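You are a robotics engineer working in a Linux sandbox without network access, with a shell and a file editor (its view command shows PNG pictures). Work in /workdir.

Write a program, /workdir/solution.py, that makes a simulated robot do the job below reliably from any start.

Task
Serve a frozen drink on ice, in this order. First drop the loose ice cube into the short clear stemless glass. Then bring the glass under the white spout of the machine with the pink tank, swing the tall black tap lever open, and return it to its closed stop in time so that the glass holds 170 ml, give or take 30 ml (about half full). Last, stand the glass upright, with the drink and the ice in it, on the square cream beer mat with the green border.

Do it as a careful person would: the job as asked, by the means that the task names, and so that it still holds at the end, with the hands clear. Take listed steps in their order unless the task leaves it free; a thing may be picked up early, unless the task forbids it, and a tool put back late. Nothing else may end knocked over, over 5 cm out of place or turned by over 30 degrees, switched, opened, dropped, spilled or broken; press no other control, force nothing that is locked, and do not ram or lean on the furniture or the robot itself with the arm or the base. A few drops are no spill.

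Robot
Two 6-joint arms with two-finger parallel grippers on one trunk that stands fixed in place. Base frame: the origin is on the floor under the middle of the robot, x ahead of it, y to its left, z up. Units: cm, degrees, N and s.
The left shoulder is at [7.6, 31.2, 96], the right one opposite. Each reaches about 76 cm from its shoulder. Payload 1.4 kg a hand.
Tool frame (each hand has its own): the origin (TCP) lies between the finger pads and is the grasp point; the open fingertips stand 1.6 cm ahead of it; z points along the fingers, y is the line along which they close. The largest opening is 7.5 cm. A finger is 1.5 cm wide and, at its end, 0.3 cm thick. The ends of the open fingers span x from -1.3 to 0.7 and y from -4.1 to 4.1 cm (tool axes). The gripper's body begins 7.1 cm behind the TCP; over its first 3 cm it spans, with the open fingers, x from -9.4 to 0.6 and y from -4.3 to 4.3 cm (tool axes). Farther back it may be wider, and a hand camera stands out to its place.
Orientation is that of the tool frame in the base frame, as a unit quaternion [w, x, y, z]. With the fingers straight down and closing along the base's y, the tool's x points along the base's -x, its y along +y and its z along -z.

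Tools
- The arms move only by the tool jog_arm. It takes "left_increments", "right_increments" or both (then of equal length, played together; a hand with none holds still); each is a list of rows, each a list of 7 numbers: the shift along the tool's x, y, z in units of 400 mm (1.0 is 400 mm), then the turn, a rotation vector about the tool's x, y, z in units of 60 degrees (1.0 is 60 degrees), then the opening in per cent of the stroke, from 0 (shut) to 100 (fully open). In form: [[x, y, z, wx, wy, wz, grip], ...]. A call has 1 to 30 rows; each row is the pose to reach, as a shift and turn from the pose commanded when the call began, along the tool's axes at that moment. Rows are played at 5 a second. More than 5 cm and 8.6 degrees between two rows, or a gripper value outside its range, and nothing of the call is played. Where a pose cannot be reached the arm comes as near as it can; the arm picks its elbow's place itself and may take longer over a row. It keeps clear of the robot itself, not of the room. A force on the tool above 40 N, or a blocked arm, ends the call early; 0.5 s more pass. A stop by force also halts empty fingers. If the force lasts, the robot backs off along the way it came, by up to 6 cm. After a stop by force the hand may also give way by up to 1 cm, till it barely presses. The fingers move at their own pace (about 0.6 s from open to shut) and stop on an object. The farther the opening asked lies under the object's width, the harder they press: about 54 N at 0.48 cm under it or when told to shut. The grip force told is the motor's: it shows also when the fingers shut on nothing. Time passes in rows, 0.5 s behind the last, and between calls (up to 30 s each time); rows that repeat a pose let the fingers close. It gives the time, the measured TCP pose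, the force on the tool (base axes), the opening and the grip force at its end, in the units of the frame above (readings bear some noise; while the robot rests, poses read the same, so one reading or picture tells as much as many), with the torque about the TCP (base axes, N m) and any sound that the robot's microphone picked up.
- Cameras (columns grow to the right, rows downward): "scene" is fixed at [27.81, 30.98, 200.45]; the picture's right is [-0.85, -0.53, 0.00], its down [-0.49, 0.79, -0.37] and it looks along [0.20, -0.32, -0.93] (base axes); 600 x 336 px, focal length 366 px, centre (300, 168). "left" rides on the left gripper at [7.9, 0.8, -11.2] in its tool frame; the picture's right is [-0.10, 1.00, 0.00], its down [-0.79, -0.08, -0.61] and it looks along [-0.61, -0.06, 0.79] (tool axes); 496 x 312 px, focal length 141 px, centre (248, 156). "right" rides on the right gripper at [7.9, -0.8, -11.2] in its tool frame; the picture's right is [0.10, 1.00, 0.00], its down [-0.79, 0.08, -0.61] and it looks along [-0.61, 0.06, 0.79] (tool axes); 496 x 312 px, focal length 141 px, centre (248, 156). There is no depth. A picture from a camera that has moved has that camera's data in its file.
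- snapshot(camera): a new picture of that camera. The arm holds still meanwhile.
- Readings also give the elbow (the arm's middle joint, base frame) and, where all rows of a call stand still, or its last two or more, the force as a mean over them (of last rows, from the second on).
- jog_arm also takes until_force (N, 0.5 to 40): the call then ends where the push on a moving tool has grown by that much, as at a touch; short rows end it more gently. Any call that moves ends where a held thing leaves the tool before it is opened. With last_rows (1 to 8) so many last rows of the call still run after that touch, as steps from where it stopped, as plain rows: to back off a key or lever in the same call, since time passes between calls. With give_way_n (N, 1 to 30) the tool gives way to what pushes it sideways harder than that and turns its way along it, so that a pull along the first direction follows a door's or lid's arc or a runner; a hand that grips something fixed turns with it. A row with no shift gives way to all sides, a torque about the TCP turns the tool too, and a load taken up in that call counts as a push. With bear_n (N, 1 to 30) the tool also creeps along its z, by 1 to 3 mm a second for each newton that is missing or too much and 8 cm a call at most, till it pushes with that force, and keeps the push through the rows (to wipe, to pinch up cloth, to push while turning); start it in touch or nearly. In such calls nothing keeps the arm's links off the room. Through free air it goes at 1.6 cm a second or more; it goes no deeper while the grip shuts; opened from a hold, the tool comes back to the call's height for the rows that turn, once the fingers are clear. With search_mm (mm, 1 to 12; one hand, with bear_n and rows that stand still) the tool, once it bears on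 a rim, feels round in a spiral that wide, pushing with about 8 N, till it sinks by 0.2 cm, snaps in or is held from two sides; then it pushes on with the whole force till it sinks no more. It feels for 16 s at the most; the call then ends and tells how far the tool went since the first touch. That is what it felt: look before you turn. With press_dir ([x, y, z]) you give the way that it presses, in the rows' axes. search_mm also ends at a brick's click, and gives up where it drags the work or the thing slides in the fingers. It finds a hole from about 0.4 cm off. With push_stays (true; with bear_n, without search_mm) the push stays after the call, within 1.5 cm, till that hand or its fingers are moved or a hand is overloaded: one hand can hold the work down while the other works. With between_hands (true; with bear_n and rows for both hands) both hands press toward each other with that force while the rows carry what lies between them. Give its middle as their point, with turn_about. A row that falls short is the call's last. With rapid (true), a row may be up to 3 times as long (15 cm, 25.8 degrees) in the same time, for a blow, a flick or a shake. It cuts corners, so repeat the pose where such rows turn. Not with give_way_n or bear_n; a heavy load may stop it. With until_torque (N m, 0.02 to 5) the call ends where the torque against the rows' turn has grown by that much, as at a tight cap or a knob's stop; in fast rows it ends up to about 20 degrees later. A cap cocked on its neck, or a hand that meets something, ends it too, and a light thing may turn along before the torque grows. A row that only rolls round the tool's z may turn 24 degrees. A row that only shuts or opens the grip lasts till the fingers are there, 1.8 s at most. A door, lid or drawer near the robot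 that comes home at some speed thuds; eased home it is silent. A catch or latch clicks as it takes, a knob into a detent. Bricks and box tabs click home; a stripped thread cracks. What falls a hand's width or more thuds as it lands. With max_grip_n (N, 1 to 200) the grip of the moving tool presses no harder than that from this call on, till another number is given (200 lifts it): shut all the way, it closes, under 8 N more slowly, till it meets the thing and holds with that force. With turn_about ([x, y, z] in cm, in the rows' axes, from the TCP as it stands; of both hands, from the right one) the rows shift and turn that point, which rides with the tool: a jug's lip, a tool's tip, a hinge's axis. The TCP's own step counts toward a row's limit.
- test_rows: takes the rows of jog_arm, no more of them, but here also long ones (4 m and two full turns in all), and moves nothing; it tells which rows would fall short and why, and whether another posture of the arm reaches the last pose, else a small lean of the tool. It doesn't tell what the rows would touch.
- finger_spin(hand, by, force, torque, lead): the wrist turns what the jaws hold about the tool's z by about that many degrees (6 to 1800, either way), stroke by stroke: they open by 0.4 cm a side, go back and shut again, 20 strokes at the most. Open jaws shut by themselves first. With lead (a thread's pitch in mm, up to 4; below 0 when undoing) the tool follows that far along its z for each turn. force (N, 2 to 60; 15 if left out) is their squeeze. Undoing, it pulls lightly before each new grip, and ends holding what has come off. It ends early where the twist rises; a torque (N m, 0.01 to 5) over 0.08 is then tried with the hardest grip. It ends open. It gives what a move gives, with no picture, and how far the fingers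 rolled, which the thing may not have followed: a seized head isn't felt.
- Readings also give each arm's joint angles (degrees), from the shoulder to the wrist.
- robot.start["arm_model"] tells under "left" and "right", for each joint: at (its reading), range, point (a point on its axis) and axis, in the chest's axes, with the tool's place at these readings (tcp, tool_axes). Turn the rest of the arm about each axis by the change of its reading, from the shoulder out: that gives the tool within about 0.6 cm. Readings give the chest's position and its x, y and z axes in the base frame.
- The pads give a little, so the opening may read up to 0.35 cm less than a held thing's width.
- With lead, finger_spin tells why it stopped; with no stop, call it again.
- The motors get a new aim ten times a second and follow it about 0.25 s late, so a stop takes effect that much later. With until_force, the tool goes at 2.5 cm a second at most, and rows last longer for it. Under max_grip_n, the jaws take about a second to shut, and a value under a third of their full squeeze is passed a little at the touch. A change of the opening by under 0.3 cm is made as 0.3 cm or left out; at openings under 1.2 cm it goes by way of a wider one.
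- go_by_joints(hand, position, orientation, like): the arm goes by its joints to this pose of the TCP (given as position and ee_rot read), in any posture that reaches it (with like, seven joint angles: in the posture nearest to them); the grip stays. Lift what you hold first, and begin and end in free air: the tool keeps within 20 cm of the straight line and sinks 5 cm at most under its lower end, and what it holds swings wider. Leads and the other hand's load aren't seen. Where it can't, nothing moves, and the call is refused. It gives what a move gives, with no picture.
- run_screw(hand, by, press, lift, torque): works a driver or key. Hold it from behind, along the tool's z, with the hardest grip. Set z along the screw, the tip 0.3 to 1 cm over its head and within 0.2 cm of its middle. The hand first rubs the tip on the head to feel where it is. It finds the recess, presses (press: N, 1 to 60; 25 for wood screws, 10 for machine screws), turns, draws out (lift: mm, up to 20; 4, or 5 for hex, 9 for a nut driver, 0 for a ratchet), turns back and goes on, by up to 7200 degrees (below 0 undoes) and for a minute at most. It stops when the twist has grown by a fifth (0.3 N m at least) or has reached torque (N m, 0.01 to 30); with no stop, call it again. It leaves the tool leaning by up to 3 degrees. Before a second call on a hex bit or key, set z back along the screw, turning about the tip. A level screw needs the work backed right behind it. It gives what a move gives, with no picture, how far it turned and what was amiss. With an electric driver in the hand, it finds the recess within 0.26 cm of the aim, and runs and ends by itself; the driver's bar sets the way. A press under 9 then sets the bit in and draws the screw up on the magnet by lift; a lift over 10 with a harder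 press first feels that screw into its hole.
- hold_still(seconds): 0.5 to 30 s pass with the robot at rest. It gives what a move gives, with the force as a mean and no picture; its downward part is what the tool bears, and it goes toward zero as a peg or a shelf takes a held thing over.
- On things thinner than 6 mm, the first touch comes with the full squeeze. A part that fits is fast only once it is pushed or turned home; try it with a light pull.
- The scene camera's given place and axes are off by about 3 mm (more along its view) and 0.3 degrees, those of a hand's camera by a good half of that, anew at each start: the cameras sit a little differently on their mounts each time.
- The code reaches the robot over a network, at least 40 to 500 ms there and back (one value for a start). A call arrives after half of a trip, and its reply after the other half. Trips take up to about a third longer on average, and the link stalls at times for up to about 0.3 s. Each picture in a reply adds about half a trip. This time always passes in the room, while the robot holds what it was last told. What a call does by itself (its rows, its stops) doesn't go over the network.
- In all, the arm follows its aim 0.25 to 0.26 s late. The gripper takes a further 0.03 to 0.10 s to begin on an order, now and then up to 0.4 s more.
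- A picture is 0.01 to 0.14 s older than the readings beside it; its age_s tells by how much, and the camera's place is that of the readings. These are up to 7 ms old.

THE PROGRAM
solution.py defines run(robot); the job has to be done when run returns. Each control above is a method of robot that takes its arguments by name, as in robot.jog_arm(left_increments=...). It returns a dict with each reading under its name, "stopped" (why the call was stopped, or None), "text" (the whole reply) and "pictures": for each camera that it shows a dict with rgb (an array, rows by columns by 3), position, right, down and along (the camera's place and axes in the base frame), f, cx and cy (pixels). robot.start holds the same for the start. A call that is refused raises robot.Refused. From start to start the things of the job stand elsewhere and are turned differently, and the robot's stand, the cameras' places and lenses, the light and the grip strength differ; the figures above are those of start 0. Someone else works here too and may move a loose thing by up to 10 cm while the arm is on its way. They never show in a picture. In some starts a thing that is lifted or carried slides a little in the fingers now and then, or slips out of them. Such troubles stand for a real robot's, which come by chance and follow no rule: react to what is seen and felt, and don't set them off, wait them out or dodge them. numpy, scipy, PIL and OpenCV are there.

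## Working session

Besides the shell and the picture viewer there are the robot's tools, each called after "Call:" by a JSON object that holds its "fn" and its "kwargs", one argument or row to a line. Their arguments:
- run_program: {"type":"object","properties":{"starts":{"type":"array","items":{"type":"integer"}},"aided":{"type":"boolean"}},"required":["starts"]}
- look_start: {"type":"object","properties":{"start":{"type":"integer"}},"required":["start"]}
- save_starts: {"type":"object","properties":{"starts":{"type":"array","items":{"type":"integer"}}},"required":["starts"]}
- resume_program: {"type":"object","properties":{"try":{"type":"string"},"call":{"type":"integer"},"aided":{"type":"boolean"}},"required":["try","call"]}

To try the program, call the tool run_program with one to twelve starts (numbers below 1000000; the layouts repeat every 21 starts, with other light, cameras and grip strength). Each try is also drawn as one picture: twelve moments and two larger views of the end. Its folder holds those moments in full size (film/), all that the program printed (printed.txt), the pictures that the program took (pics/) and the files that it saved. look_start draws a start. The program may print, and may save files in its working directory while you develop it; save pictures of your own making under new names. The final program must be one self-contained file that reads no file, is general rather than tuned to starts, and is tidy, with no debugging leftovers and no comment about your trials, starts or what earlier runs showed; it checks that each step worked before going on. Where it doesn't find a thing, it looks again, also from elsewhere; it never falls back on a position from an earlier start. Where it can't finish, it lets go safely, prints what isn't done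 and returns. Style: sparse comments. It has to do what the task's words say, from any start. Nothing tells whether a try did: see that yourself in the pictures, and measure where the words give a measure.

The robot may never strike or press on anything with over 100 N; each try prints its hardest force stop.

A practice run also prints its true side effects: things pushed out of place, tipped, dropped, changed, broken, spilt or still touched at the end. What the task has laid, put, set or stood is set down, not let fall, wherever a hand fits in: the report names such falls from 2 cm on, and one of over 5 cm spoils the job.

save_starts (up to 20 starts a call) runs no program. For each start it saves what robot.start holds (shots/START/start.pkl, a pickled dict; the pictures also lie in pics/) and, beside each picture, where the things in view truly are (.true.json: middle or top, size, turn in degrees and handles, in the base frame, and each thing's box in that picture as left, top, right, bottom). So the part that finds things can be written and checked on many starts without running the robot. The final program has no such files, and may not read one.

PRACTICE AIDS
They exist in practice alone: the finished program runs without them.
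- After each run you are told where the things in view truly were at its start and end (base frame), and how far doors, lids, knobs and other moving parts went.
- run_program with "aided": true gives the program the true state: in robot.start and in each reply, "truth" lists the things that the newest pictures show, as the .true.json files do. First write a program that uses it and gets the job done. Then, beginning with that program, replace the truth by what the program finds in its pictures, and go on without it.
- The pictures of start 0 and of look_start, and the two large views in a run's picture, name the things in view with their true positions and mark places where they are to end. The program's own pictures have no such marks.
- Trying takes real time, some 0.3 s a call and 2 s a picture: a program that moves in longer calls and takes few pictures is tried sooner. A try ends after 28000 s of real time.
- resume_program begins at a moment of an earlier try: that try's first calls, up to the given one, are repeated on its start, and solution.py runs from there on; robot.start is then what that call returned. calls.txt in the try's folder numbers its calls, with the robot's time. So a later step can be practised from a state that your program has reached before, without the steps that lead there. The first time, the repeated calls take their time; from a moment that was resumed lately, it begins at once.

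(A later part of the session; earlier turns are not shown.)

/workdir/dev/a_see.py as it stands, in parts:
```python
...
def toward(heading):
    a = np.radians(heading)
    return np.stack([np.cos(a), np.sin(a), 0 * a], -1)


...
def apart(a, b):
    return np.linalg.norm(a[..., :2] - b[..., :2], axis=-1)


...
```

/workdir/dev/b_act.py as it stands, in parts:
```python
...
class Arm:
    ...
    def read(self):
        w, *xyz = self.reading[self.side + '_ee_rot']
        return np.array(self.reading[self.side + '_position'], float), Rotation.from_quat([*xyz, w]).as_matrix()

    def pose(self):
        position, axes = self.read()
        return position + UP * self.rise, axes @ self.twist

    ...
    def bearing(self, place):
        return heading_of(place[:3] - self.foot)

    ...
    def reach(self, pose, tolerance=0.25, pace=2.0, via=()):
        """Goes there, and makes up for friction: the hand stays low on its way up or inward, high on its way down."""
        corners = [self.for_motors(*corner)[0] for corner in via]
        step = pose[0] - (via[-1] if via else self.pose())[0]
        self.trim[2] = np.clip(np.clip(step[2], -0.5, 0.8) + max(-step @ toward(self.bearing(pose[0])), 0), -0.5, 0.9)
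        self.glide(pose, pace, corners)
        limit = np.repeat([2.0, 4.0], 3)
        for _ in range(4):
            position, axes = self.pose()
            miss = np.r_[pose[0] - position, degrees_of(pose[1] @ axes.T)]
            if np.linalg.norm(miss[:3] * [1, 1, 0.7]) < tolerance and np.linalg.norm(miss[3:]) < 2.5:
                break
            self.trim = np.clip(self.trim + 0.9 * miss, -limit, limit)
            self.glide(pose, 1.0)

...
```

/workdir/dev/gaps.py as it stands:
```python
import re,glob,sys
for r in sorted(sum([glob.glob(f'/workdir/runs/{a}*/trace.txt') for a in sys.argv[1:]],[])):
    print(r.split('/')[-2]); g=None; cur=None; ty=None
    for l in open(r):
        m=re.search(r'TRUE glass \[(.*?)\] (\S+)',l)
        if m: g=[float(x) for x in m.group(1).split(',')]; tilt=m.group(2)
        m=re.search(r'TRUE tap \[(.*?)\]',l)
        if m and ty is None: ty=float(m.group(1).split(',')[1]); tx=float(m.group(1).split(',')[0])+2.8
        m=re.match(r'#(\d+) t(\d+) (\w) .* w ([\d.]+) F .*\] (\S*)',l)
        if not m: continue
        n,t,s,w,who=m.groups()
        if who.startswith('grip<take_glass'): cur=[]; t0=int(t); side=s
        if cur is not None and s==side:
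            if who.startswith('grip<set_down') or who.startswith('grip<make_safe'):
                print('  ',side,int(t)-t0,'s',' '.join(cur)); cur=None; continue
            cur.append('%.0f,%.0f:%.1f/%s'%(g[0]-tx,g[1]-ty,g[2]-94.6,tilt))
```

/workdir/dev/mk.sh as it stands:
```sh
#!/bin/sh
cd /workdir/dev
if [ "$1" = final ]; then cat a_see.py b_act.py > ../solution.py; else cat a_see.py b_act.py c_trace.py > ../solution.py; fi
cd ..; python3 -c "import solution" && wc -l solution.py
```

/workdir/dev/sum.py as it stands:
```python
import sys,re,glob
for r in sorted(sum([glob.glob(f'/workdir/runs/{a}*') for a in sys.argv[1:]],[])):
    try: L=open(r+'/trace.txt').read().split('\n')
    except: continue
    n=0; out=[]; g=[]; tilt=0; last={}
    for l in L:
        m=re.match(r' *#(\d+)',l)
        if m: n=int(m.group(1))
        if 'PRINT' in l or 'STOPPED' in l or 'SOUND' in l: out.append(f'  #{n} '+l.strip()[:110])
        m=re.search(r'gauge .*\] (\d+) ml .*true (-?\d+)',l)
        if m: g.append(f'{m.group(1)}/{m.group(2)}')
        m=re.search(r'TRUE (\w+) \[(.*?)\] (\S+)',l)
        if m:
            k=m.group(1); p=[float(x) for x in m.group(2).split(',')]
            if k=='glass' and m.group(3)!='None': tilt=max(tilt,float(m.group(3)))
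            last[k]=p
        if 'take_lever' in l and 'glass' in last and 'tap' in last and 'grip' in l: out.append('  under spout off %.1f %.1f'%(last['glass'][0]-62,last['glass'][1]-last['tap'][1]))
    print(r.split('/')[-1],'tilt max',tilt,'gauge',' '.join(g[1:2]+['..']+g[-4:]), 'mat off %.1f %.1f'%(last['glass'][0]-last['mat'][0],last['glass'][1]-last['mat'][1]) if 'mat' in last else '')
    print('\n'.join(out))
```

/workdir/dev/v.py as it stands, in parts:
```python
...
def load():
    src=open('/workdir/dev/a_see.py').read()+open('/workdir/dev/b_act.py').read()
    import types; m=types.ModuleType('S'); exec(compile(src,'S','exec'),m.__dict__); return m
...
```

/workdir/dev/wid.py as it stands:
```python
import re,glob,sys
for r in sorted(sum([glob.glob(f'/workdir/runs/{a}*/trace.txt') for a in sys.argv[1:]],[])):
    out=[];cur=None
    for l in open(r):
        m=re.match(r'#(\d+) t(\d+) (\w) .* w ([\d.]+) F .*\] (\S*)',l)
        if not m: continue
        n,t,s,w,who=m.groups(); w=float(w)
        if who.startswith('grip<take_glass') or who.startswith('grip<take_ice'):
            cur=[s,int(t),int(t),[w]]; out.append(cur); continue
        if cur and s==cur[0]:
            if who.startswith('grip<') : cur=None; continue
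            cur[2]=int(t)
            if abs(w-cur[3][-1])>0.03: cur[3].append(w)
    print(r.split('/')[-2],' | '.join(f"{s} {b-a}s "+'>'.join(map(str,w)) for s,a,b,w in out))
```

Call:
{"fn": "run_program", "kwargs": {
  "starts": [112,113,114,115,116,117,118,119],
  "aided": true
}}

```text
start 112: the program ran to its end; ended at 306 s after 193 calls; force stops 0; side effects: none; picture: runs/034_start112/film.png
truly, at the start (base frame, cm): ice cube middle [50.5, 21.2, 91.2], turned 78.0 degrees; juice glass middle [54.3, 1.6, 94.6], turned 22.0 degrees; beer mat middle [67.4, 18.1, 90.1], turned 177.0 degrees; wine valve stopper middle [47.4, 38.0, 91.5], turned 90.0 degrees; finished riesling bottle middle [55.0, 50.0, 105.1], turned -90.0 degrees; frozen drink machine stir switch middle [66.3, -16.5, 109.4], turned to -20.0 degrees (shut -20.0, open 20.0); lid middle [55.0, 50.0, 119.5], turned -90.0 degrees; tongs middle [55.5, 70.3, 91.5], turned 100.0 degrees; cup cabinet top drawer middle [63.5, -60.0, 69.2], slid to 0.0 (shut 0.0, open 38.0); frozen drink tap middle [59.2, -24.0, 126.5], turned to -0.0 degrees (shut 0.0, open 35.0); mixer cabinet left door middle [48.9, 33.7, 47.0], turned to 0.0 degrees (shut 0.0, open 100.0)
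truly, at the end (base frame, cm): juice glass middle [67.4, 17.9, 94.8], turned 46.0 degrees; beer mat middle [67.4, 18.1, 90.1], turned 177.0 degrees; wine valve stopper middle [47.4, 38.0, 91.5], turned 90.0 degrees; finished riesling bottle middle [55.0, 50.0, 105.1], turned -90.0 degrees; lid middle [55.0, 50.0, 119.5], turned -90.0 degrees; frozen drink tap middle [59.2, -24.0, 126.5], turned to -0.0 degrees (shut 0.0, open 35.0); frozen drink machine chill switch middle [66.3, -31.5, 109.4], turned to -20.0 degrees (shut -20.0, open 20.0); frozen drink machine stir switch middle [66.3, -16.5, 109.4], turned to -20.0 degrees (shut -20.0, open 20.0); wine dispenser red wine button middle [67.3, -50.5, 113.8], slid to -0.0 (shut 0.0, open 0.3); glass froster frost button middle [73.4, 46.0, 115.2], slid to -0.0 (shut 0.0, open 0.3)
truly, parts that move: frozen drink machine stir switch turns from -20 (shut) to 20 (open) degrees: -20 at the start, -20 to -20 on the way, -20 at the end; cup cabinet top drawer slides from 0 (shut) to 380 (open) mm: 0 at the start, 0 to 0 on the way, 0 at the end; frozen drink tap turns from 0 (shut) to 35 (open) degrees: -0 at the start, -0 to 34.2 on the way, -0 at the end; mixer cabinet left door turns from 0 (shut) to 100 (open) degrees: 0 at the start, 0 to 0 on the way, 0 at the end; glass froster frost button slides from 0 (shut) to 3 (open) mm: -0 at the start, -0 to -0 on the way, -0 at the end; frozen drink machine chill switch turns from -20 (shut) to 20 (open) degrees: -20 at the start, -20 to -20 on the way, -20 at the end; wine dispenser red wine button slides from 0 (shut) to 3 (open) mm: -0 at the start, -0 to -0 on the way, -0 at the end; soda carbonator head slides from 0 (shut) to 40 (open) mm: 1.2 at the start, 1.2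 to 1.2 on the way, 1.2 at the end
Served about 173 ml on ice.

start 113: the program ran to its end; ended at 309 s after 191 calls; force stops 0; side effects: none; picture: runs/034_start113/film.png
truly, at the start (base frame, cm): ice cube middle [49.0, 20.9, 91.2], turned 5.0 degrees; juice glass middle [58.0, -1.2, 94.6], turned 45.0 degrees; beer mat middle [59.1, 22.7, 90.1], turned 14.0 degrees; wine valve stopper middle [52.6, 38.0, 91.5], turned 90.0 degrees; finished riesling bottle middle [55.0, 50.0, 105.1], turned -90.0 degrees; frozen drink machine stir switch middle [66.3, -16.5, 109.4], turned to -20.0 degrees (shut -20.0, open 20.0); lid middle [55.0, 50.0, 119.5], turned -90.0 degrees; tongs middle [55.5, 70.3, 91.5], turned 100.0 degrees; mixer cabinet left door middle [48.9, 33.7, 47.0], turned to 0.0 degrees (shut 0.0, open 100.0); cup cabinet top drawer middle [63.5, -60.0, 69.2], slid to 0.0 (shut 0.0, open 38.0); frozen drink tap middle [59.2, -24.0, 126.5], turned to -0.0 degrees (shut 0.0, open 35.0)
truly, at the end (base frame, cm): juice glass middle [59.7, 22.1, 94.8], turned 67.0 degrees; beer mat middle [59.1, 22.6, 90.1], turned 14.0 degrees; wine valve stopper middle [52.6, 38.0, 91.5], turned 90.0 degrees; finished riesling bottle middle [55.0, 50.0, 105.1], turned -90.0 degrees; lid middle [55.0, 50.0, 119.5], turned -90.0 degrees; frozen drink tap middle [59.2, -24.0, 126.5], turned to -0.0 degrees (shut 0.0, open 35.0); frozen drink machine chill switch middle [66.3, -31.5, 109.4], turned to -20.0 degrees (shut -20.0, open 20.0); wine valve stopper middle [62.6, 38.0, 91.5], turned 90.0 degrees; frozen drink machine stir switch middle [66.3, -16.5, 109.4], turned to -20.0 degrees (shut -20.0, open 20.0); wine dispenser red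 wine button middle [67.3, -50.5, 113.8], slid to -0.0 (shut 0.0, open 0.3); glass froster frost button middle [78.6, 46.0, 115.2], slid to -0.0 (shut 0.0, open 0.3)
truly, parts that move: frozen drink machine stir switch turns from -20 (shut) to 20 (open) degrees: -20 at the start, -20 to -20 on the way, -20 at the end; mixer cabinet left door turns from 0 (shut) to 100 (open) degrees: 0 at the start, 0 to 0 on the way, 0 at the end; cup cabinet top drawer slides from 0 (shut) to 380 (open) mm: 0 at the start, 0 to 0 on the way, 0 at the end; frozen drink tap turns from 0 (shut) to 35 (open) degrees: -0 at the start, -0 to 32.3 on the way, -0 at the end; glass froster frost button slides from 0 (shut) to 3 (open) mm: -0 at the start, -0 to -0 on the way, -0 at the end; frozen drink machine chill switch turns from -20 (shut) to 20 (open) degrees: -20 at the start, -20 to -20 on the way, -20 at the end; wine dispenser red wine button slides from 0 (shut) to 3 (open) mm: -0 at the start, -0 to -0 on the way, -0 at the end; soda carbonator head slides from 0 (shut) to 40 (open) mm: 1.2 at the start, 1.2 to 1.2 on the way, 1.2 at the end
Served about 174 ml on ice.

start 114: the program ran to its end; ended at 270 s after 170 calls; force stops 0; side effects: none; picture: runs/034_start114/film.png
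truly, at the start (base frame, cm): ice cube middle [57.7, 38.3, 91.2], turned -94.0 degrees; juice glass middle [56.2, 0.1, 94.6], turned -133.0 degrees; beer mat middle [57.7, 13.9, 90.1], turned -36.0 degrees; wine valve stopper middle [56.0, 46.7, 91.5], turned 90.0 degrees; finished riesling bottle middle [55.0, 55.0, 105.1], turned -90.0 degrees; tongs middle [55.5, 75.3, 91.5], turned 100.0 degrees; frozen drink machine chill switch middle [66.3, -26.5, 109.4], turned to -20.0 degrees (shut -20.0, open 20.0); wine valve stopper middle [66.0, 46.7, 91.5], turned 90.0 degrees; frozen drink machine stir switch middle [66.3, -11.5, 109.4], turned to -20.0 degrees (shut -20.0, open 20.0); lid middle [55.0, 55.0, 119.5], turned -90.0 degrees; cup cabinet top drawer middle [63.5, -55.0, 69.2], slid to 0.0 (shut 0.0, open 38.0); frozen drink tap middle [59.2, -19.0, 126.5], turned to -0.0 degrees (shut 0.0, open 35.0)
truly, at the end (base frame, cm): juice glass middle [58.6, 14.7, 94.8], turned -123.0 degrees; beer mat middle [58.1, 14.2, 90.1], turned -36.0 degrees; lid middle [55.0, 55.0, 119.5], turned -90.0 degrees; finished riesling bottle middle [55.0, 55.0, 105.1], turned -90.0 degrees; frozen drink machine chill switch middle [66.3, -26.5, 109.4], turned to -20.0 degrees (shut -20.0, open 20.0); wine valve stopper middle [56.0, 46.7, 91.5], turned 90.0 degrees; frozen drink tap middle [59.2, -19.0, 126.5], turned to -0.0 degrees (shut 0.0, open 35.0); wine dispenser red wine button middle [67.3, -45.5, 113.8], slid to -0.0 (shut 0.0, open 0.3); frozen drink machine stir switch middle [66.3, -11.5, 109.4], turned to -20.0 degrees (shut -20.0, open 20.0); wine valve stopper middle [66.0, 46.7, 91.5], turned 90.0 degrees; wine dispenser size dial middle [66.2,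 -62.0, 118.5], turned to 60.0 degrees (shut 0.0, open 120.0)
truly, parts that move: frozen drink machine chill switch turns from -20 (shut) to 20 (open) degrees: -20 at the start, -20 to -20 on the way, -20 at the end; frozen drink machine stir switch turns from -20 (shut) to 20 (open) degrees: -20 at the start, -20 to -20 on the way, -20 at the end; cup cabinet top drawer slides from 0 (shut) to 380 (open) mm: 0 at the start, 0 to 0 on the way, 0 at the end; frozen drink tap turns from 0 (shut) to 35 (open) degrees: -0 at the start, -0 to 32.6 on the way, -0 at the end; wine dispenser red wine button slides from 0 (shut) to 3 (open) mm: -0 at the start, -0 to -0 on the way, -0 at the end; wine dispenser size dial turns from 0 (shut) to 120 (open) degrees: 60 at the start, 60 to 60 on the way, 60 at the end; soda carbonator head slides from 0 (shut) to 40 (open) mm: 1.2 at the start, 1.2 to 1.2 on the way, 1.2 at the end; glass froster frost button slides from 0 (shut) to 3 (open) mm: -0 at the start, -0 to -0 on the way, -0 at the end
Served about 169 ml on ice.

start 115: the program ran to its end; ended at 282 s after 185 calls; force stops 0; side effects: none; picture: runs/034_start115/film.png
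truly, at the start (base frame, cm): ice cube middle [50.0, 19.0, 91.2], turned 53.0 degrees; juice glass middle [52.8, 7.8, 94.6], turned -113.0 degrees; beer mat middle [69.0, 25.8, 90.1], turned -60.0 degrees; wine valve stopper middle [49.6, 43.0, 91.5], turned 90.0 degrees; wine valve stopper middle [59.6, 43.0, 91.5], turned 90.0 degrees; finished riesling bottle middle [55.0, 55.0, 105.1], turned -90.0 degrees; frozen drink machine stir switch middle [66.3, -11.5, 109.4], turned to -20.0 degrees (shut -20.0, open 20.0); cup cabinet top drawer middle [63.5, -55.0, 69.2], slid to 0.0 (shut 0.0, open 38.0); lid middle [55.0, 55.0, 119.5], turned -90.0 degrees; mixer cabinet left door middle [48.9, 38.7, 47.0], turned to 0.0 degrees (shut 0.0, open 100.0); frozen drink tap middle [59.2, -19.0, 126.5], turned to -0.0 degrees (shut 0.0, open 35.0)
truly, at the end (base frame, cm): juice glass middle [69.3, 25.3, 94.8], turned -92.0 degrees; beer mat middle [69.2, 25.8, 90.1], turned -60.0 degrees; wine valve stopper middle [49.6, 43.0, 91.5], turned 90.0 degrees; lid middle [55.0, 55.0, 119.5], turned -90.0 degrees; finished riesling bottle middle [55.0, 55.0, 105.1], turned -90.0 degrees; frozen drink machine chill switch middle [66.3, -26.5, 109.4], turned to -20.0 degrees (shut -20.0, open 20.0); frozen drink tap middle [59.2, -19.0, 126.5], turned to -0.0 degrees (shut 0.0, open 35.0); wine valve stopper middle [59.6, 43.0, 91.5], turned 90.0 degrees; wine dispenser red wine button middle [67.3, -45.5, 113.8], slid to -0.0 (shut 0.0, open 0.3); frozen drink machine stir switch middle [66.3, -11.5, 109.4], turned to -20.0 degrees (shut -20.0, open 20.0); glass froster frost button middle [75.6, 51.0, 115.2], slid to -0.0 (shut 0.0, open 0.3)
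truly, parts that move: frozen drink machine stir switch turns from -20 (shut) to 20 (open) degrees: -20 at the start, -20 to -20 on the way, -20 at the end; cup cabinet top drawer slides from 0 (shut) to 380 (open) mm: 0 at the start, 0 to 0 on the way, 0 at the end; mixer cabinet left door turns from 0 (shut) to 100 (open) degrees: 0 at the start, 0 to 0 on the way, 0 at the end; frozen drink tap turns from 0 (shut) to 35 (open) degrees: -0 at the start, -0 to 33.2 on the way, -0 at the end; glass froster frost button slides from 0 (shut) to 3 (open) mm: -0 at the start, -0 to -0 on the way, -0 at the end; frozen drink machine chill switch turns from -20 (shut) to 20 (open) degrees: -20 at the start, -20 to -20 on the way, -20 at the end; wine dispenser red wine button slides from 0 (shut) to 3 (open) mm: -0 at the start, -0 to -0 on the way, -0 at the end; wine dispenser size dial turns from 0 (shut) to 120 (open) degrees: 60 at the start, 60 to 60 on the way, 60 at the end
Served about 168 ml on ice.

start 116: the program ran to its end; ended at 326 s after 210 calls; force stops 0; side effects: none; picture: runs/034_start116/film.png
truly, at the start (base frame, cm): ice cube middle [52.1, 19.2, 91.2], turned 132.0 degrees; juice glass middle [53.7, -5.8, 94.6], turned -101.0 degrees; beer mat middle [60.8, 13.9, 90.1], turned 79.0 degrees; wine valve stopper middle [50.9, 38.0, 91.5], turned 90.0 degrees; wine valve stopper middle [60.9, 38.0, 91.5], turned 90.0 degrees; finished riesling bottle middle [55.0, 50.0, 105.1], turned -90.0 degrees; frozen drink machine stir switch middle [66.3, -16.5, 109.4], turned to -20.0 degrees (shut -20.0, open 20.0); lid middle [55.0, 50.0, 119.5], turned -90.0 degrees; mixer cabinet left door middle [48.9, 33.7, 47.0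], turned to 0.0 degrees (shut 0.0, open 100.0); tongs middle [55.5, 70.3, 91.5], turned 100.0 degrees; cup cabinet top drawer middle [63.5, -60.0, 69.2], slid to 0.0 (shut 0.0, open 38.0); frozen drink tap middle [59.2, -24.0, 126.5], turned to -0.0 degrees (shut 0.0, open 35.0)
truly, at the end (base frame, cm): juice glass middle [60.9, 13.2, 94.8], turned -77.0 degrees; beer mat middle [60.8, 13.9, 90.1], turned 79.0 degrees; lid middle [55.0, 50.0, 119.5], turned -90.0 degrees; finished riesling bottle middle [55.0, 50.0, 105.1], turned -90.0 degrees; frozen drink tap middle [59.2, -24.0, 126.5], turned to -0.0 degrees (shut 0.0, open 35.0); frozen drink machine chill switch middle [66.3, -31.5, 109.4], turned to -20.0 degrees (shut -20.0, open 20.0); wine valve stopper middle [60.9, 38.0, 91.5], turned 90.0 degrees; frozen drink machine stir switch middle [66.3, -16.5, 109.4], turned to -20.0 degrees (shut -20.0, open 20.0); wine dispenser red wine button middle [67.3, -50.5, 113.8], slid to -0.0 (shut 0.0, open 0.3); glass froster frost button middle [76.9, 46.0, 115.2], slid to -0.0 (shut 0.0, open 0.3)
truly, parts that move: frozen drink machine stir switch turns from -20 (shut) to 20 (open) degrees: -20 at the start, -20 to -20 on the way, -20 at the end; mixer cabinet left door turns from 0 (shut) to 100 (open) degrees: 0 at the start, 0 to 0 on the way, 0 at the end; cup cabinet top drawer slides from 0 (shut) to 380 (open) mm: 0 at the start, 0 to 0 on the way, 0 at the end; frozen drink tap turns from 0 (shut) to 35 (open) degrees: -0 at the start, -0 to 34.8 on the way, -0 at the end; frozen drink machine chill switch turns from -20 (shut) to 20 (open) degrees: -20 at the start, -20 to -20 on the way, -20 at the end; glass froster frost button slides from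 0 (shut) to 3 (open) mm: -0 at the start, -0 to -0 on the way, -0 at the end; wine dispenser red wine button slides from 0 (shut) to 3 (open) mm: -0 at the start, -0 to -0 on the way, -0 at the end; soda carbonator head slides from 0 (shut) to 40 (open) mm: 1.2 at the start, 1.2 to 1.2 on the way, 1.2 at the end
Setback: the left arm stopped in row 11 (left hand): the held thing left the tool; the commanded pose is now t
Served about 163 ml on ice.

start 117: the program ran to its end; ended at 288 s after 181 calls; force stops 0; side effects: none; picture: runs/034_start117/film.png
truly, at the start (base frame, cm): ice cube middle [49.6, 24.8, 91.2], turned 88.0 degrees; juice glass middle [57.0, 0.9, 94.6], turned -176.0 degrees; beer mat middle [58.6, 15.6, 90.1], turned 82.0 degrees; wine valve stopper middle [58.2, 38.0, 91.5], turned 90.0 degrees; finished riesling bottle middle [55.0, 50.0, 105.1], turned -90.0 degrees; tongs middle [55.5, 70.3, 91.5], turned 100.0 degrees; mixer cabinet left door middle [48.9, 33.7, 47.0], turned to 0.0 degrees (shut 0.0, open 100.0); cup cabinet top drawer middle [63.5, -60.0, 69.2], slid to 0.0 (shut 0.0, open 38.0); frozen drink tap middle [59.2, -24.0, 126.5], turned to -0.0 degrees (shut 0.0, open 35.0)
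truly, at the end (base frame, cm): juice glass middle [58.6, 15.1, 94.8], turned -159.0 degrees; beer mat middle [58.7, 15.6, 90.1], turned 82.0 degrees; wine valve stopper middle [48.2, 38.0, 91.5], turned 90.0 degrees; finished riesling bottle middle [55.0, 50.0, 105.1], turned -90.0 degrees; frozen drink tap middle [59.2, -24.0, 126.5], turned to -0.0 degrees (shut 0.0, open 35.0); wine valve stopper middle [58.2, 38.0, 91.5], turned 90.0 degrees; frozen drink machine chill switch middle [66.3, -31.5, 109.4], turned to -20.0 degrees (shut -20.0, open 20.0); frozen drink machine stir switch middle [66.3, -16.5, 109.4], turned to -20.0 degrees (shut -20.0, open 20.0); wine dispenser red wine button middle [67.3, -50.5, 113.8], slid to -0.0 (shut 0.0, open 0.3); glass froster frost button middle [74.2, 46.0, 115.2], slid to -0.0 (shut 0.0, open 0.3)
truly, parts that move: mixer cabinet left door turns from 0 (shut) to 100 (open) degrees: 0 at the start, 0 to 0 on the way, 0 at the end; cup cabinet top drawer slides from 0 (shut) to 380 (open) mm: 0 at the start, 0 to 0 on the way, 0 at the end; frozen drink tap turns from 0 (shut) to 35 (open) degrees: -0 at the start, -0 to 35 on the way, -0 at the end; glass froster frost button slides from 0 (shut) to 3 (open) mm: -0 at the start, -0 to -0 on the way, -0 at the end; frozen drink machine stir switch turns from -20 (shut) to 20 (open) degrees: -20 at the start, -20 to -20 on the way, -20 at the end; frozen drink machine chill switch turns from -20 (shut) to 20 (open) degrees: -20 at the start, -20 to -20 on the way, -20 at the end; wine dispenser red wine button slides from 0 (shut) to 3 (open) mm: -0 at the start, -0 to -0 on the way, -0 at the end; soda carbonator head slides from 0 (shut) to 40 (open) mm: 1.2 at the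 start, 1.2 to 1.2 on the way, 1.2 at the end
Served about 170 ml on ice.

start 118: the program ran to its end; ended at 321 s after 189 calls; force stops 0; side effects: none; picture: runs/034_start118/film.png
truly, at the start (base frame, cm): ice cube middle [52.5, 9.6, 91.2], turned -13.0 degrees; juice glass middle [54.3, -7.3, 94.6], turned -160.0 degrees; beer mat middle [63.9, 11.8, 90.1], turned 12.0 degrees; wine valve stopper middle [53.5, 38.0, 91.5], turned 90.0 degrees; wine valve stopper middle [63.5, 38.0, 91.5], turned 90.0 degrees; finished riesling bottle middle [60.0, 50.0, 105.1], turned -90.0 degrees; frozen drink machine chill switch middle [71.3, -31.5, 109.4], turned to -20.0 degrees (shut -20.0, open 20.0); frozen drink machine stir switch middle [71.3, -16.5, 109.4], turned to -20.0 degrees (shut -20.0, open 20.0); mixer cabinet left door middle [53.9, 33.7, 47.0], turned to 0.0 degrees (shut 0.0, open 100.0); tongs middle [60.5, 70.3, 91.5], turned 100.0 degrees
truly, at the end (base frame, cm): juice glass middle [64.2, 11.6, 94.8], turned -146.0 degrees; beer mat middle [64.0, 11.7, 90.1], turned 12.0 degrees; wine valve stopper middle [53.5, 38.0, 91.5], turned 90.0 degrees; finished riesling bottle middle [60.0, 50.0, 105.1], turned -90.0 degrees; frozen drink tap middle [64.2, -24.0, 126.5], turned to -0.0 degrees (shut 0.0, open 35.0); wine valve stopper middle [63.5, 38.0, 91.5], turned 90.0 degrees; frozen drink machine chill switch middle [71.3, -31.5, 109.4], turned to -20.0 degrees (shut -20.0, open 20.0); frozen drink machine stir switch middle [71.3, -16.5, 109.4], turned to -20.0 degrees (shut -20.0, open 20.0); wine dispenser red wine button middle [72.3, -50.5, 113.8], slid to -0.0 (shut 0.0, open 0.3); glass froster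 frost button middle [79.5, 46.0, 115.2], slid to -0.0 (shut 0.0, open 0.3)
truly, parts that move: frozen drink machine chill switch turns from -20 (shut) to 20 (open) degrees: -20 at the start, -20 to -20 on the way, -20 at the end; frozen drink machine stir switch turns from -20 (shut) to 20 (open) degrees: -20 at the start, -20 to -20 on the way, -20 at the end; mixer cabinet left door turns from 0 (shut) to 100 (open) degrees: 0 at the start, 0 to 0 on the way, 0 at the end; frozen drink tap turns from 0 (shut) to 35 (open) degrees: -0 at the start, -0 to 35 on the way, -0 at the end; wine dispenser red wine button slides from 0 (shut) to 3 (open) mm: -0 at the start, -0 to -0 on the way, -0 at the end; soda carbonator head slides from 0 (shut) to 40 (open) mm: 1.2 at the start, 1.2 to 1.2 on the way, 1.2 at the end; glass froster frost button slides from 0 (shut) to 3 (open) mm: -0 at the start, -0 to -0 on the way, -0 at the end; soda carbonator gas button slides from 0 (shut) to 3 (open) mm: -0 at the start, -0 to -0 on the way, -0 at the end
Served about 189 ml on ice.

start 119: the program ran to its end; ended at 305 s after 166 calls; force stops 0; side effects: none; picture: runs/034_start119/film.png
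truly, at the start (base frame, cm): ice cube middle [51.4, 24.2, 91.2], turned 56.0 degrees; juice glass middle [55.8, -8.1, 94.6], turned 169.0 degrees; beer mat middle [54.1, 8.6, 90.1], turned 58.0 degrees; wine valve stopper middle [49.5, 33.0, 91.5], turned 90.0 degrees; finished riesling bottle middle [55.0, 45.0, 105.1], turned -90.0 degrees; frozen drink machine stir switch middle [66.3, -21.5, 109.4], turned to -20.0 degrees (shut -20.0, open 20.0); lid middle [55.0, 45.0, 119.5], turned -90.0 degrees; tongs middle [55.5, 65.3, 91.5], turned 100.0 degrees; frozen drink tap middle [59.2, -29.0, 126.5], turned to -0.0 degrees (shut 0.0, open 35.0); mixer cabinet left door middle [48.9, 28.7, 47.0], turned to 0.0 degrees (shut 0.0, open 100.0)
truly, at the end (base frame, cm): juice glass middle [54.6, 8.9, 94.8], turned -175.0 degrees; beer mat middle [54.2, 8.6, 90.1], turned 58.0 degrees; wine valve stopper middle [49.5, 33.0, 91.5], turned 90.0 degrees; lid middle [55.0, 45.0, 119.5], turned -90.0 degrees; finished riesling bottle middle [55.0, 45.0, 105.1], turned -90.0 degrees; frozen drink tap middle [59.2, -29.0, 126.5], turned to -0.0 degrees (shut 0.0, open 35.0); wine valve stopper middle [59.5, 33.0, 91.5], turned 90.0 degrees; frozen drink machine stir switch middle [66.3, -21.5, 109.4], turned to -20.0 degrees (shut -20.0, open 20.0); glass froster frost button middle [75.5, 41.0, 115.2], slid to -0.0 (shut 0.0, open 0.3)
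truly, parts that move: frozen drink machine stir switch turns from -20 (shut) to 20 (open) degrees: -20 at the start, -20 to -20 on the way, -20 at the end; frozen drink tap turns from 0 (shut) to 35 (open) degrees: -0 at the start, -0 to 35 on the way, -0 at the end; mixer cabinet left door turns from 0 (shut) to 100 (open) degrees: 0 at the start, 0 to 0 on the way, 0 at the end; glass froster frost button slides from 0 (shut) to 3 (open) mm: -0 at the start, -0 to -0 on the way, -0 at the end; frozen drink machine chill switch turns from -20 (shut) to 20 (open) degrees: -20 at the start, -20 to -20 on the way, -20 at the end; soda carbonator head slides from 0 (shut) to 40 (open) mm: 1.2 at the start, 1.2 to 1.2 on the way, 1.2 at the end; wine dispenser red wine button slides from 0 (shut) to 3 (open) mm: -0 at the start, -0 to -0 on the way, -0 at the end; wine vacuum pump head slides from 0 (shut) to 40 (open) mm: 0.2 at the start, 0.2 to 0.2 on the way, 0.2 at the end
Setback: the ice cube is not where it was
Served about 170 ml on ice.
```

```bash
cd /workdir && r=$(ls runs | tail -1 | cut -c1-3); echo $r; python3 dev/sum.py $r; python3 dev/gaps.py $r; python3 dev/wid.py $r
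```

```text
034
034_start112 tilt max 2.0 gauge 86/92 .. 172/170 170/170 173/170 173/170 mat off 0.0 -0.2
  under spout off 0.4 0.3
  #193 PRINT Served about 173 ml on ice.
034_start113 tilt max 4.0 gauge 82/92 .. 171/166 174/166 177/166 174/166 mat off 0.6 -0.5
  under spout off 0.1 0.3
  #191 PRINT Served about 174 ml on ice.
034_start114 tilt max 4.0 gauge 86/87 .. 169/170 170/170 164/170 169/170 mat off 0.5 0.5
  under spout off -0.5 0.4
  #170 PRINT Served about 169 ml on ice.
034_start115 tilt max 2.0 gauge 114/92 .. 166/166 172/166 168/166 168/166 mat off 0.1 -0.5
  under spout off -0.5 0.4
  #185 PRINT Served about 168 ml on ice.
034_start116 tilt max 3.0 gauge 106/112 .. 169/170 159/170 164/170 163/170 mat off 0.1 -0.7
  under spout off 0.0 -0.1
  #173 STOPPED stopped in row 11 (left hand): the held thing left the tool; the commanded pose is now the measured
  #174 PRINT Setback: the left arm stopped in row 11 (left hand): the held thing left the tool; the commanded pose is
  #210 PRINT Served about 163 ml on ice.
034_start117 tilt max 2.0 gauge 80/96 .. 166/166 166/166 168/166 170/166 mat off -0.1 -0.5
  under spout off 0.2 0.3
  #181 PRINT Served about 170 ml on ice.
034_start118 tilt max 4.0 gauge 128/121 .. 179/183 187/183 189/183 189/183 mat off 0.2 -0.1
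  under spout off 4.8 0.1
  #189 PRINT Served about 189 ml on ice.
034_start119 tilt max 3.0 gauge 106/108 .. 173/170 170/170 170/170 170/170 mat off 0.4 0.3
  #38 PRINT Setback: the ice cube is not where it was
  #64 SOUND ['heard: thud']
  under spout off 0.0 0.3
  #166 PRINT Served about 170 ml on ice.
034_start112
   r 16 s -8,26:0.0/0 -8,26:0.7/2 -4,16:1.6/1 -4,0:4.9/1 -1,0:4.0/1 0,0:4.6/0 0,0:3.1/0 0,0:3.0/1
   r 18 s 0,0:3.0/0 0,0:4.5/1 -3,-0:5.2/1 -3,15:1.8/1 -9,24:0.5/1 -9,24:1.1/1 -9,24:0.4/1 -9,24:0.0/0
   l 15 s -8,24:0.1/2 -9,24:1.5/2 5,42:1.9/2 5,42:1.9/2 5,42:0.4/2 5,42:0.2/2
034_start113
   r 16 s -4,23:0.0/0 -4,23:0.7/2 -4,16:1.6/2 -4,-0:4.9/2 -1,0:3.9/2 -0,0:4.6/0 0,0:3.1/1 0,0:3.0/1
   r 19 s 0,0:3.0/0 0,0:4.5/1 -3,0:4.8/1 -3,15:1.8/1 -8,24:0.5/1 -9,24:1.0/1 -9,24:0.3/0 -9,24:0.0/0
   l 16 s -8,24:0.1/2 -8,24:1.3/4 -2,46:1.5/3 -2,46:1.6/3 -2,46:0.7/3 -2,46:0.3/3
034_start114
   r 14 s -6,19:0.0/0 -6,19:0.7/4 -4,16:1.0/3 -4,-0:4.6/3 -1,0:4.3/2 -0,0:3.1/1 -0,0:3.0/1
   r 20 s -0,0:3.0/0 -0,0:4.3/1 -3,-0:4.8/1 -3,15:1.6/1 -4,33:1.2/1 -3,33:1.5/1 -4,33:1.1/1 -4,34:0.2/0 -3,34:0.2/0
034_start115
   r 17 s -9,27:0.0/0 -10,27:0.4/2 -9,27:1.6/0 -4,16:0.9/1 -4,-0:4.7/1 -1,0:4.6/0 -1,0:3.0/0 -1,0:3.0/1
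   r 17 s -1,1:3.0/0 -0,1:4.5/1 -3,0:4.7/2 -3,16:1.6/1 -8,19:1.7/1 -9,19:1.1/2 -9,19:0.1/1 -8,19:0.0/1
   l 15 s -8,19:0.0/0 -8,19:1.5/2 7,44:1.7/1 7,44:1.8/1 7,44:0.4/1 7,44:0.2/1
034_start116
   r 15 s -8,18:0.0/0 -9,18:1.1/3 -4,15:1.9/1 -4,-0:4.9/2 -1,-0:3.8/2 -0,-0:4.4/1 0,-0:3.1/0 0,-0:3.0/0
   r 19 s 0,-0:3.0/0 -0,-0:4.1/2 -3,-1:4.9/2 -3,15:1.7/0 -9,24:0.0/1 -9,24:1.2/1 -9,24:0.2/1 -9,24:0.0/1
   l 8 s -9,24:0.0/0 -9,24:1.3/3 -6,29:0.0/0
   l 12 s -6,29:0.0/1 -6,29:1.1/3 -2,37:1.6/3 -1,37:1.4/3 -1,37:0.3/2 -1,37:0.3/2
034_start117
   r 17 s -5,25:0.0/0 -5,25:0.5/2 -5,25:1.3/1 -4,16:1.7/1 -4,-0:4.9/1 -1,0:4.2/1 -0,0:4.6/1 0,0:3.2/1 0,0:3.0/1
   r 18 s 0,0:3.0/0 0,0:4.1/2 -3,0:4.9/2 -3,16:1.7/1 -9,25:0.3/2 -9,25:0.8/2 -9,25:0.0/1 -9,25:0.0/1
   l 14 s -9,25:0.0/0 -9,25:1.3/2 -3,39:1.6/1 -3,39:1.6/1 -3,39:0.7/0 -3,39:0.2/0
034_start118
   r 15 s -13,17:0.0/0 -13,17:0.9/3 -4,16:1.9/2 -4,-0:4.2/3 -0,0:4.7/1 -0,0:3.0/1 -0,0:3.0/1
   r 21 s -0,0:3.0/0 -0,0:5.0/1 -0,0:4.5/0 -3,-0:4.8/1 -3,15:1.2/4 -8,24:1.0/4 -8,24:1.0/4 -9,24:0.9/4 -8,24:0.1/4 -8,24:0.1/3
   l 15 s -8,24:0.0/0 -8,24:2.1/1 -8,24:1.6/1 -3,36:1.5/1 -3,36:1.8/0 -3,36:0.5/0 -3,36:0.2/0
034_start119
   r 17 s -6,21:0.0/0 -6,21:1.0/3 -4,16:1.4/3 -4,0:3.6/3 -0,0:5.3/2 -0,0:5.0/2 -0,0:3.1/2 0,0:3.0/1
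   r 21 s -0,0:3.0/0 0,0:4.3/1 -3,0:5.0/1 -3,16:1.8/1 -8,38:0.9/1 -8,38:1.2/1 -8,38:0.2/1 -8,38:0.2/1
034_start112 l 11s 2.35 | r 14s 6.97 | r 17s 6.95 | l 13s 6.95
034_start113 l 11s 2.37 | r 14s 6.93 | r 17s 6.87>6.84 | l 14s 6.84>6.81
034_start114 l 16s 2.34 | r 13s 6.75 | r 18s 6.83>6.79
034_start115 l 11s 2.45>2.41 | r 15s 6.88 | r 15s 6.77 | l 14s 7.2
034_start116 l 14s 2.36>2.32>2.4>2.32 | r 13s 6.96 | r 17s 7.0>6.84 | l 6s 6.8>6.72>0.56 | l 10s 6.76>6.72>6.68
034_start117 l 11s 2.35 | r 16s 6.66 | r 16s 6.66 | l 12s 7.08
034_start118 l 13s 2.35>2.31 | r 14s 6.95 | r 19s 7.13>6.93 | l 13s 7.04
034_start119 l 16s 2.37 | r 15s 6.86 | r 20s 7.0
```

```bash
cd /workdir && for s in 119 116; do grep -E "convey|grip<take_glass|TRUE glass" runs/034_start$s/trace.txt | sed -e 's/  */ /g' | awk '/TRUE/{g=$3 $4 $5 " " $6; next} {print substr($0,1,118) " G" g}' | sed 's/ F \[.*\] / /; s/reach<convey.* G/ G/' | head -24; echo; done
```

```text
#80 t147 r [56. -8.1 98.2] [23.7 19.3 -0. ] trim [-0.1 -0.1 -0.5 0.1 -0.7 -0. ] w 6.86 0
#81 t149 r [55.9 -8.2 99.4] [23.7 22.5 0.1] trim [0. 0. 0.8 0. 0. 0. ] w 6.86 3
#82 t151 r [ 58.2 -13.4 99.6] [17.6 21.9 -0. ] trim [0. 0. 0.3 0. 0. 0. ] w 6.86 3
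#83 t155 r [ 58.7 -28.9 101.8] [ 1.1 22.3 0.1] trim [ 0. 0. -0.2 0. 0. 0. ] w 6.86 3
#84 t157 r [ 62.2 -28.9 103.5] [ 1.1 21.1 0.1] trim [0. 0. 0.8 0. 0. 0. ] w 6.86 2
#85 t158 r [ 62.3 -28.9 103.1] [ 1.1 21.1 0.1] trim [ 0.1 -0. 0.1 -0.1 -0.1 0. ] w 6.86 2
#152 t271 r [ 62.1 -28.7 100.8] [ 1.2 20.6 0. ] trim [ 0.1 -0.1 -0.7 -0.1 0.3 -0. ] w 7.0 0
#153 t273 r [ 62.1 -28.7 102.3] [ 1.4 22.2 0.1] trim [0. 0. 0.9 0. 0. 0. ] w 7.0 1
#154 t275 r [ 59.1 -28.8 102.9] [ 1.4 22.2 0.1] trim [0. 0. 0.9 0. 0. 0. ] w 7.0 1
#155 t279 r [ 58.8 -13.4 99.8] [17.2 20.9 0.2] trim [ 0. 0. -0.5 0. 0. 0. ] w 7.0 1
#156 t284 r [54.3 8.3 99.3] [38.2 21. 0.2] trim [ 0. 0. -0.5 0. 0. 0. ] w 7.0 1
#157 t286 r [54.3 8.3 99.6] [38.4 21.1 0.3] trim [0. 0. 0. 0. 0. 0.] w 7.0 1

#64 t106 r [54.2 -5.9 97.8] [26.5 20.1 0.1] trim [-0. -0.1 -0.8 -0.1 0.1 -0.2] w 6.96 0
#65 t107 r [54. -5.9 99. ] [26.7 22.6 0. ] trim [0. 0. 0.8 0. 0. 0. ] w 6.96 3
#66 t109 r [58.3 -8.7 99.8] [22.4 21.1 0.2] trim [0. 0. 0.2 0. 0. 0. ] w 6.96 1
#67 t113 r [ 58.8 -24.4 102.7] [ 6.2 22. -0. ] trim [0. 0. 0.9 0. 0. 0. ] w 6.96 2
#68 t114 r [ 61.9 -24.1 101.6] [ 6.1 22. 0.1] trim [ 0. 0. -0.4 0. 0. 0. ] w 6.96 2
#69 t116 r [ 62.2 -24.1 102.3] [ 5.9 21.1 -0. ] trim [ 0.4 -0. 0.1 0. -0.9 -0.1] w 6.96 1
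#147 t221 r [ 62.1 -24.3 100.9] [ 5.9 20.6 -0.1] trim [ 0.1 -0.1 -0.7 -0. 0.5 -0.1] w 7.0 0
#148 t224 r [ 62. -24.3 102.3] [ 6.1 22.7 -0.1] trim [0. 0. 0.9 0. 0. 0. ] w 7.0 2
#149 t225 r [ 59. -24.6 103. ] [ 5.9 22.4 -0.1] trim [0. 0. 0.9 0. 0. 0. ] w 7.0 2
#150 t229 r [58.8 -8.8 99.8] [21.5 21.2 0. ] trim [ 0. 0. -0.5 0. 0. 0. ] w 7.0 0
#151 t232 r [53.4 -0. 98.5] [32.3 22.2 0.1] trim [ 0. 0. -0.4 0. 0. 0. ] w 6.84 1
#152 t233 r [53.3 -0. 99.6] [32.3 22.4 0.2] trim [0. 0. 0.9 0. 0. 0. ] w 6.84 1
#172 t266 l [52.3 0.3 98. ] [-32.7 23.6 0.1] trim [-0.1 -0.1 -0.5 -0.3 -0.9 -0.1] w 6.8 0
#173 t268 l [52.5 0.3 99.6] [-32.4 26.2 0. ] trim [0. 0. 0.8 0. 0. 0. ] w 6.72 3
#174 t272 l [ 58.1 8.3 101.9] [-22.8 21.3 0.1] trim [0. 0. 0. 0. 0. 0.] w 0.56 0
#197 t303 l [55. 5.3 98.1] [-26.8 23.4 0.2] trim [-0.1 -0. -0.5 -0.4 -0.5 -0.1] w 6.76 1
#198 t305 l [55. 5.4 99.5] [-26.7 26.3 0.1] trim [0. 0. 0.9 0. 0. 0. ] w 6.72 3
#199 t308 l [59.8 14. 99.8] [-16.5 25.6 0.1] trim [0. 0. 0.1 0. 0. 0. ] w 6.72 3
#200 t309 l [59.9 14. 99.6] [-16.5 25.7 0.1] trim [ 0. 0. -0.2 0. 0. 0. ] w 6.72 3
```

```bash
cd /workdir && python3 - <<'E'
b=open('dev/b_act.py').read()
def rep(s,o,n):
    assert s.count(o)==1,(o,s.count(o)); return s.replace(o,n)
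b=rep(b,'''        step = pose[0] - (via[-1] if via else self.pose())[0]
        self.trim[2] = np.clip(np.clip(step[2], -0.5, 0.8) + max(-step @ toward(self.bearing(pose[0])), 0), -0.5, 0.9)
''','''        start, end = (via[-1] if via else self.pose())[0], pose[0]
        climb = end[2] - start[2] if abs(end[2] - start[2]) > 0.25 * apart(start, end) else 0
        inward = apart(start, self.foot) - apart(end, self.foot)
        self.trim[2] = min(np.clip(climb, -0.5, 0.8) + np.clip(inward, 0, 0.6), 0.9)
''')
open('dev/b_act.py','w').write(b)
E
sh dev/mk.sh
```

```text
1249 solution.py
```

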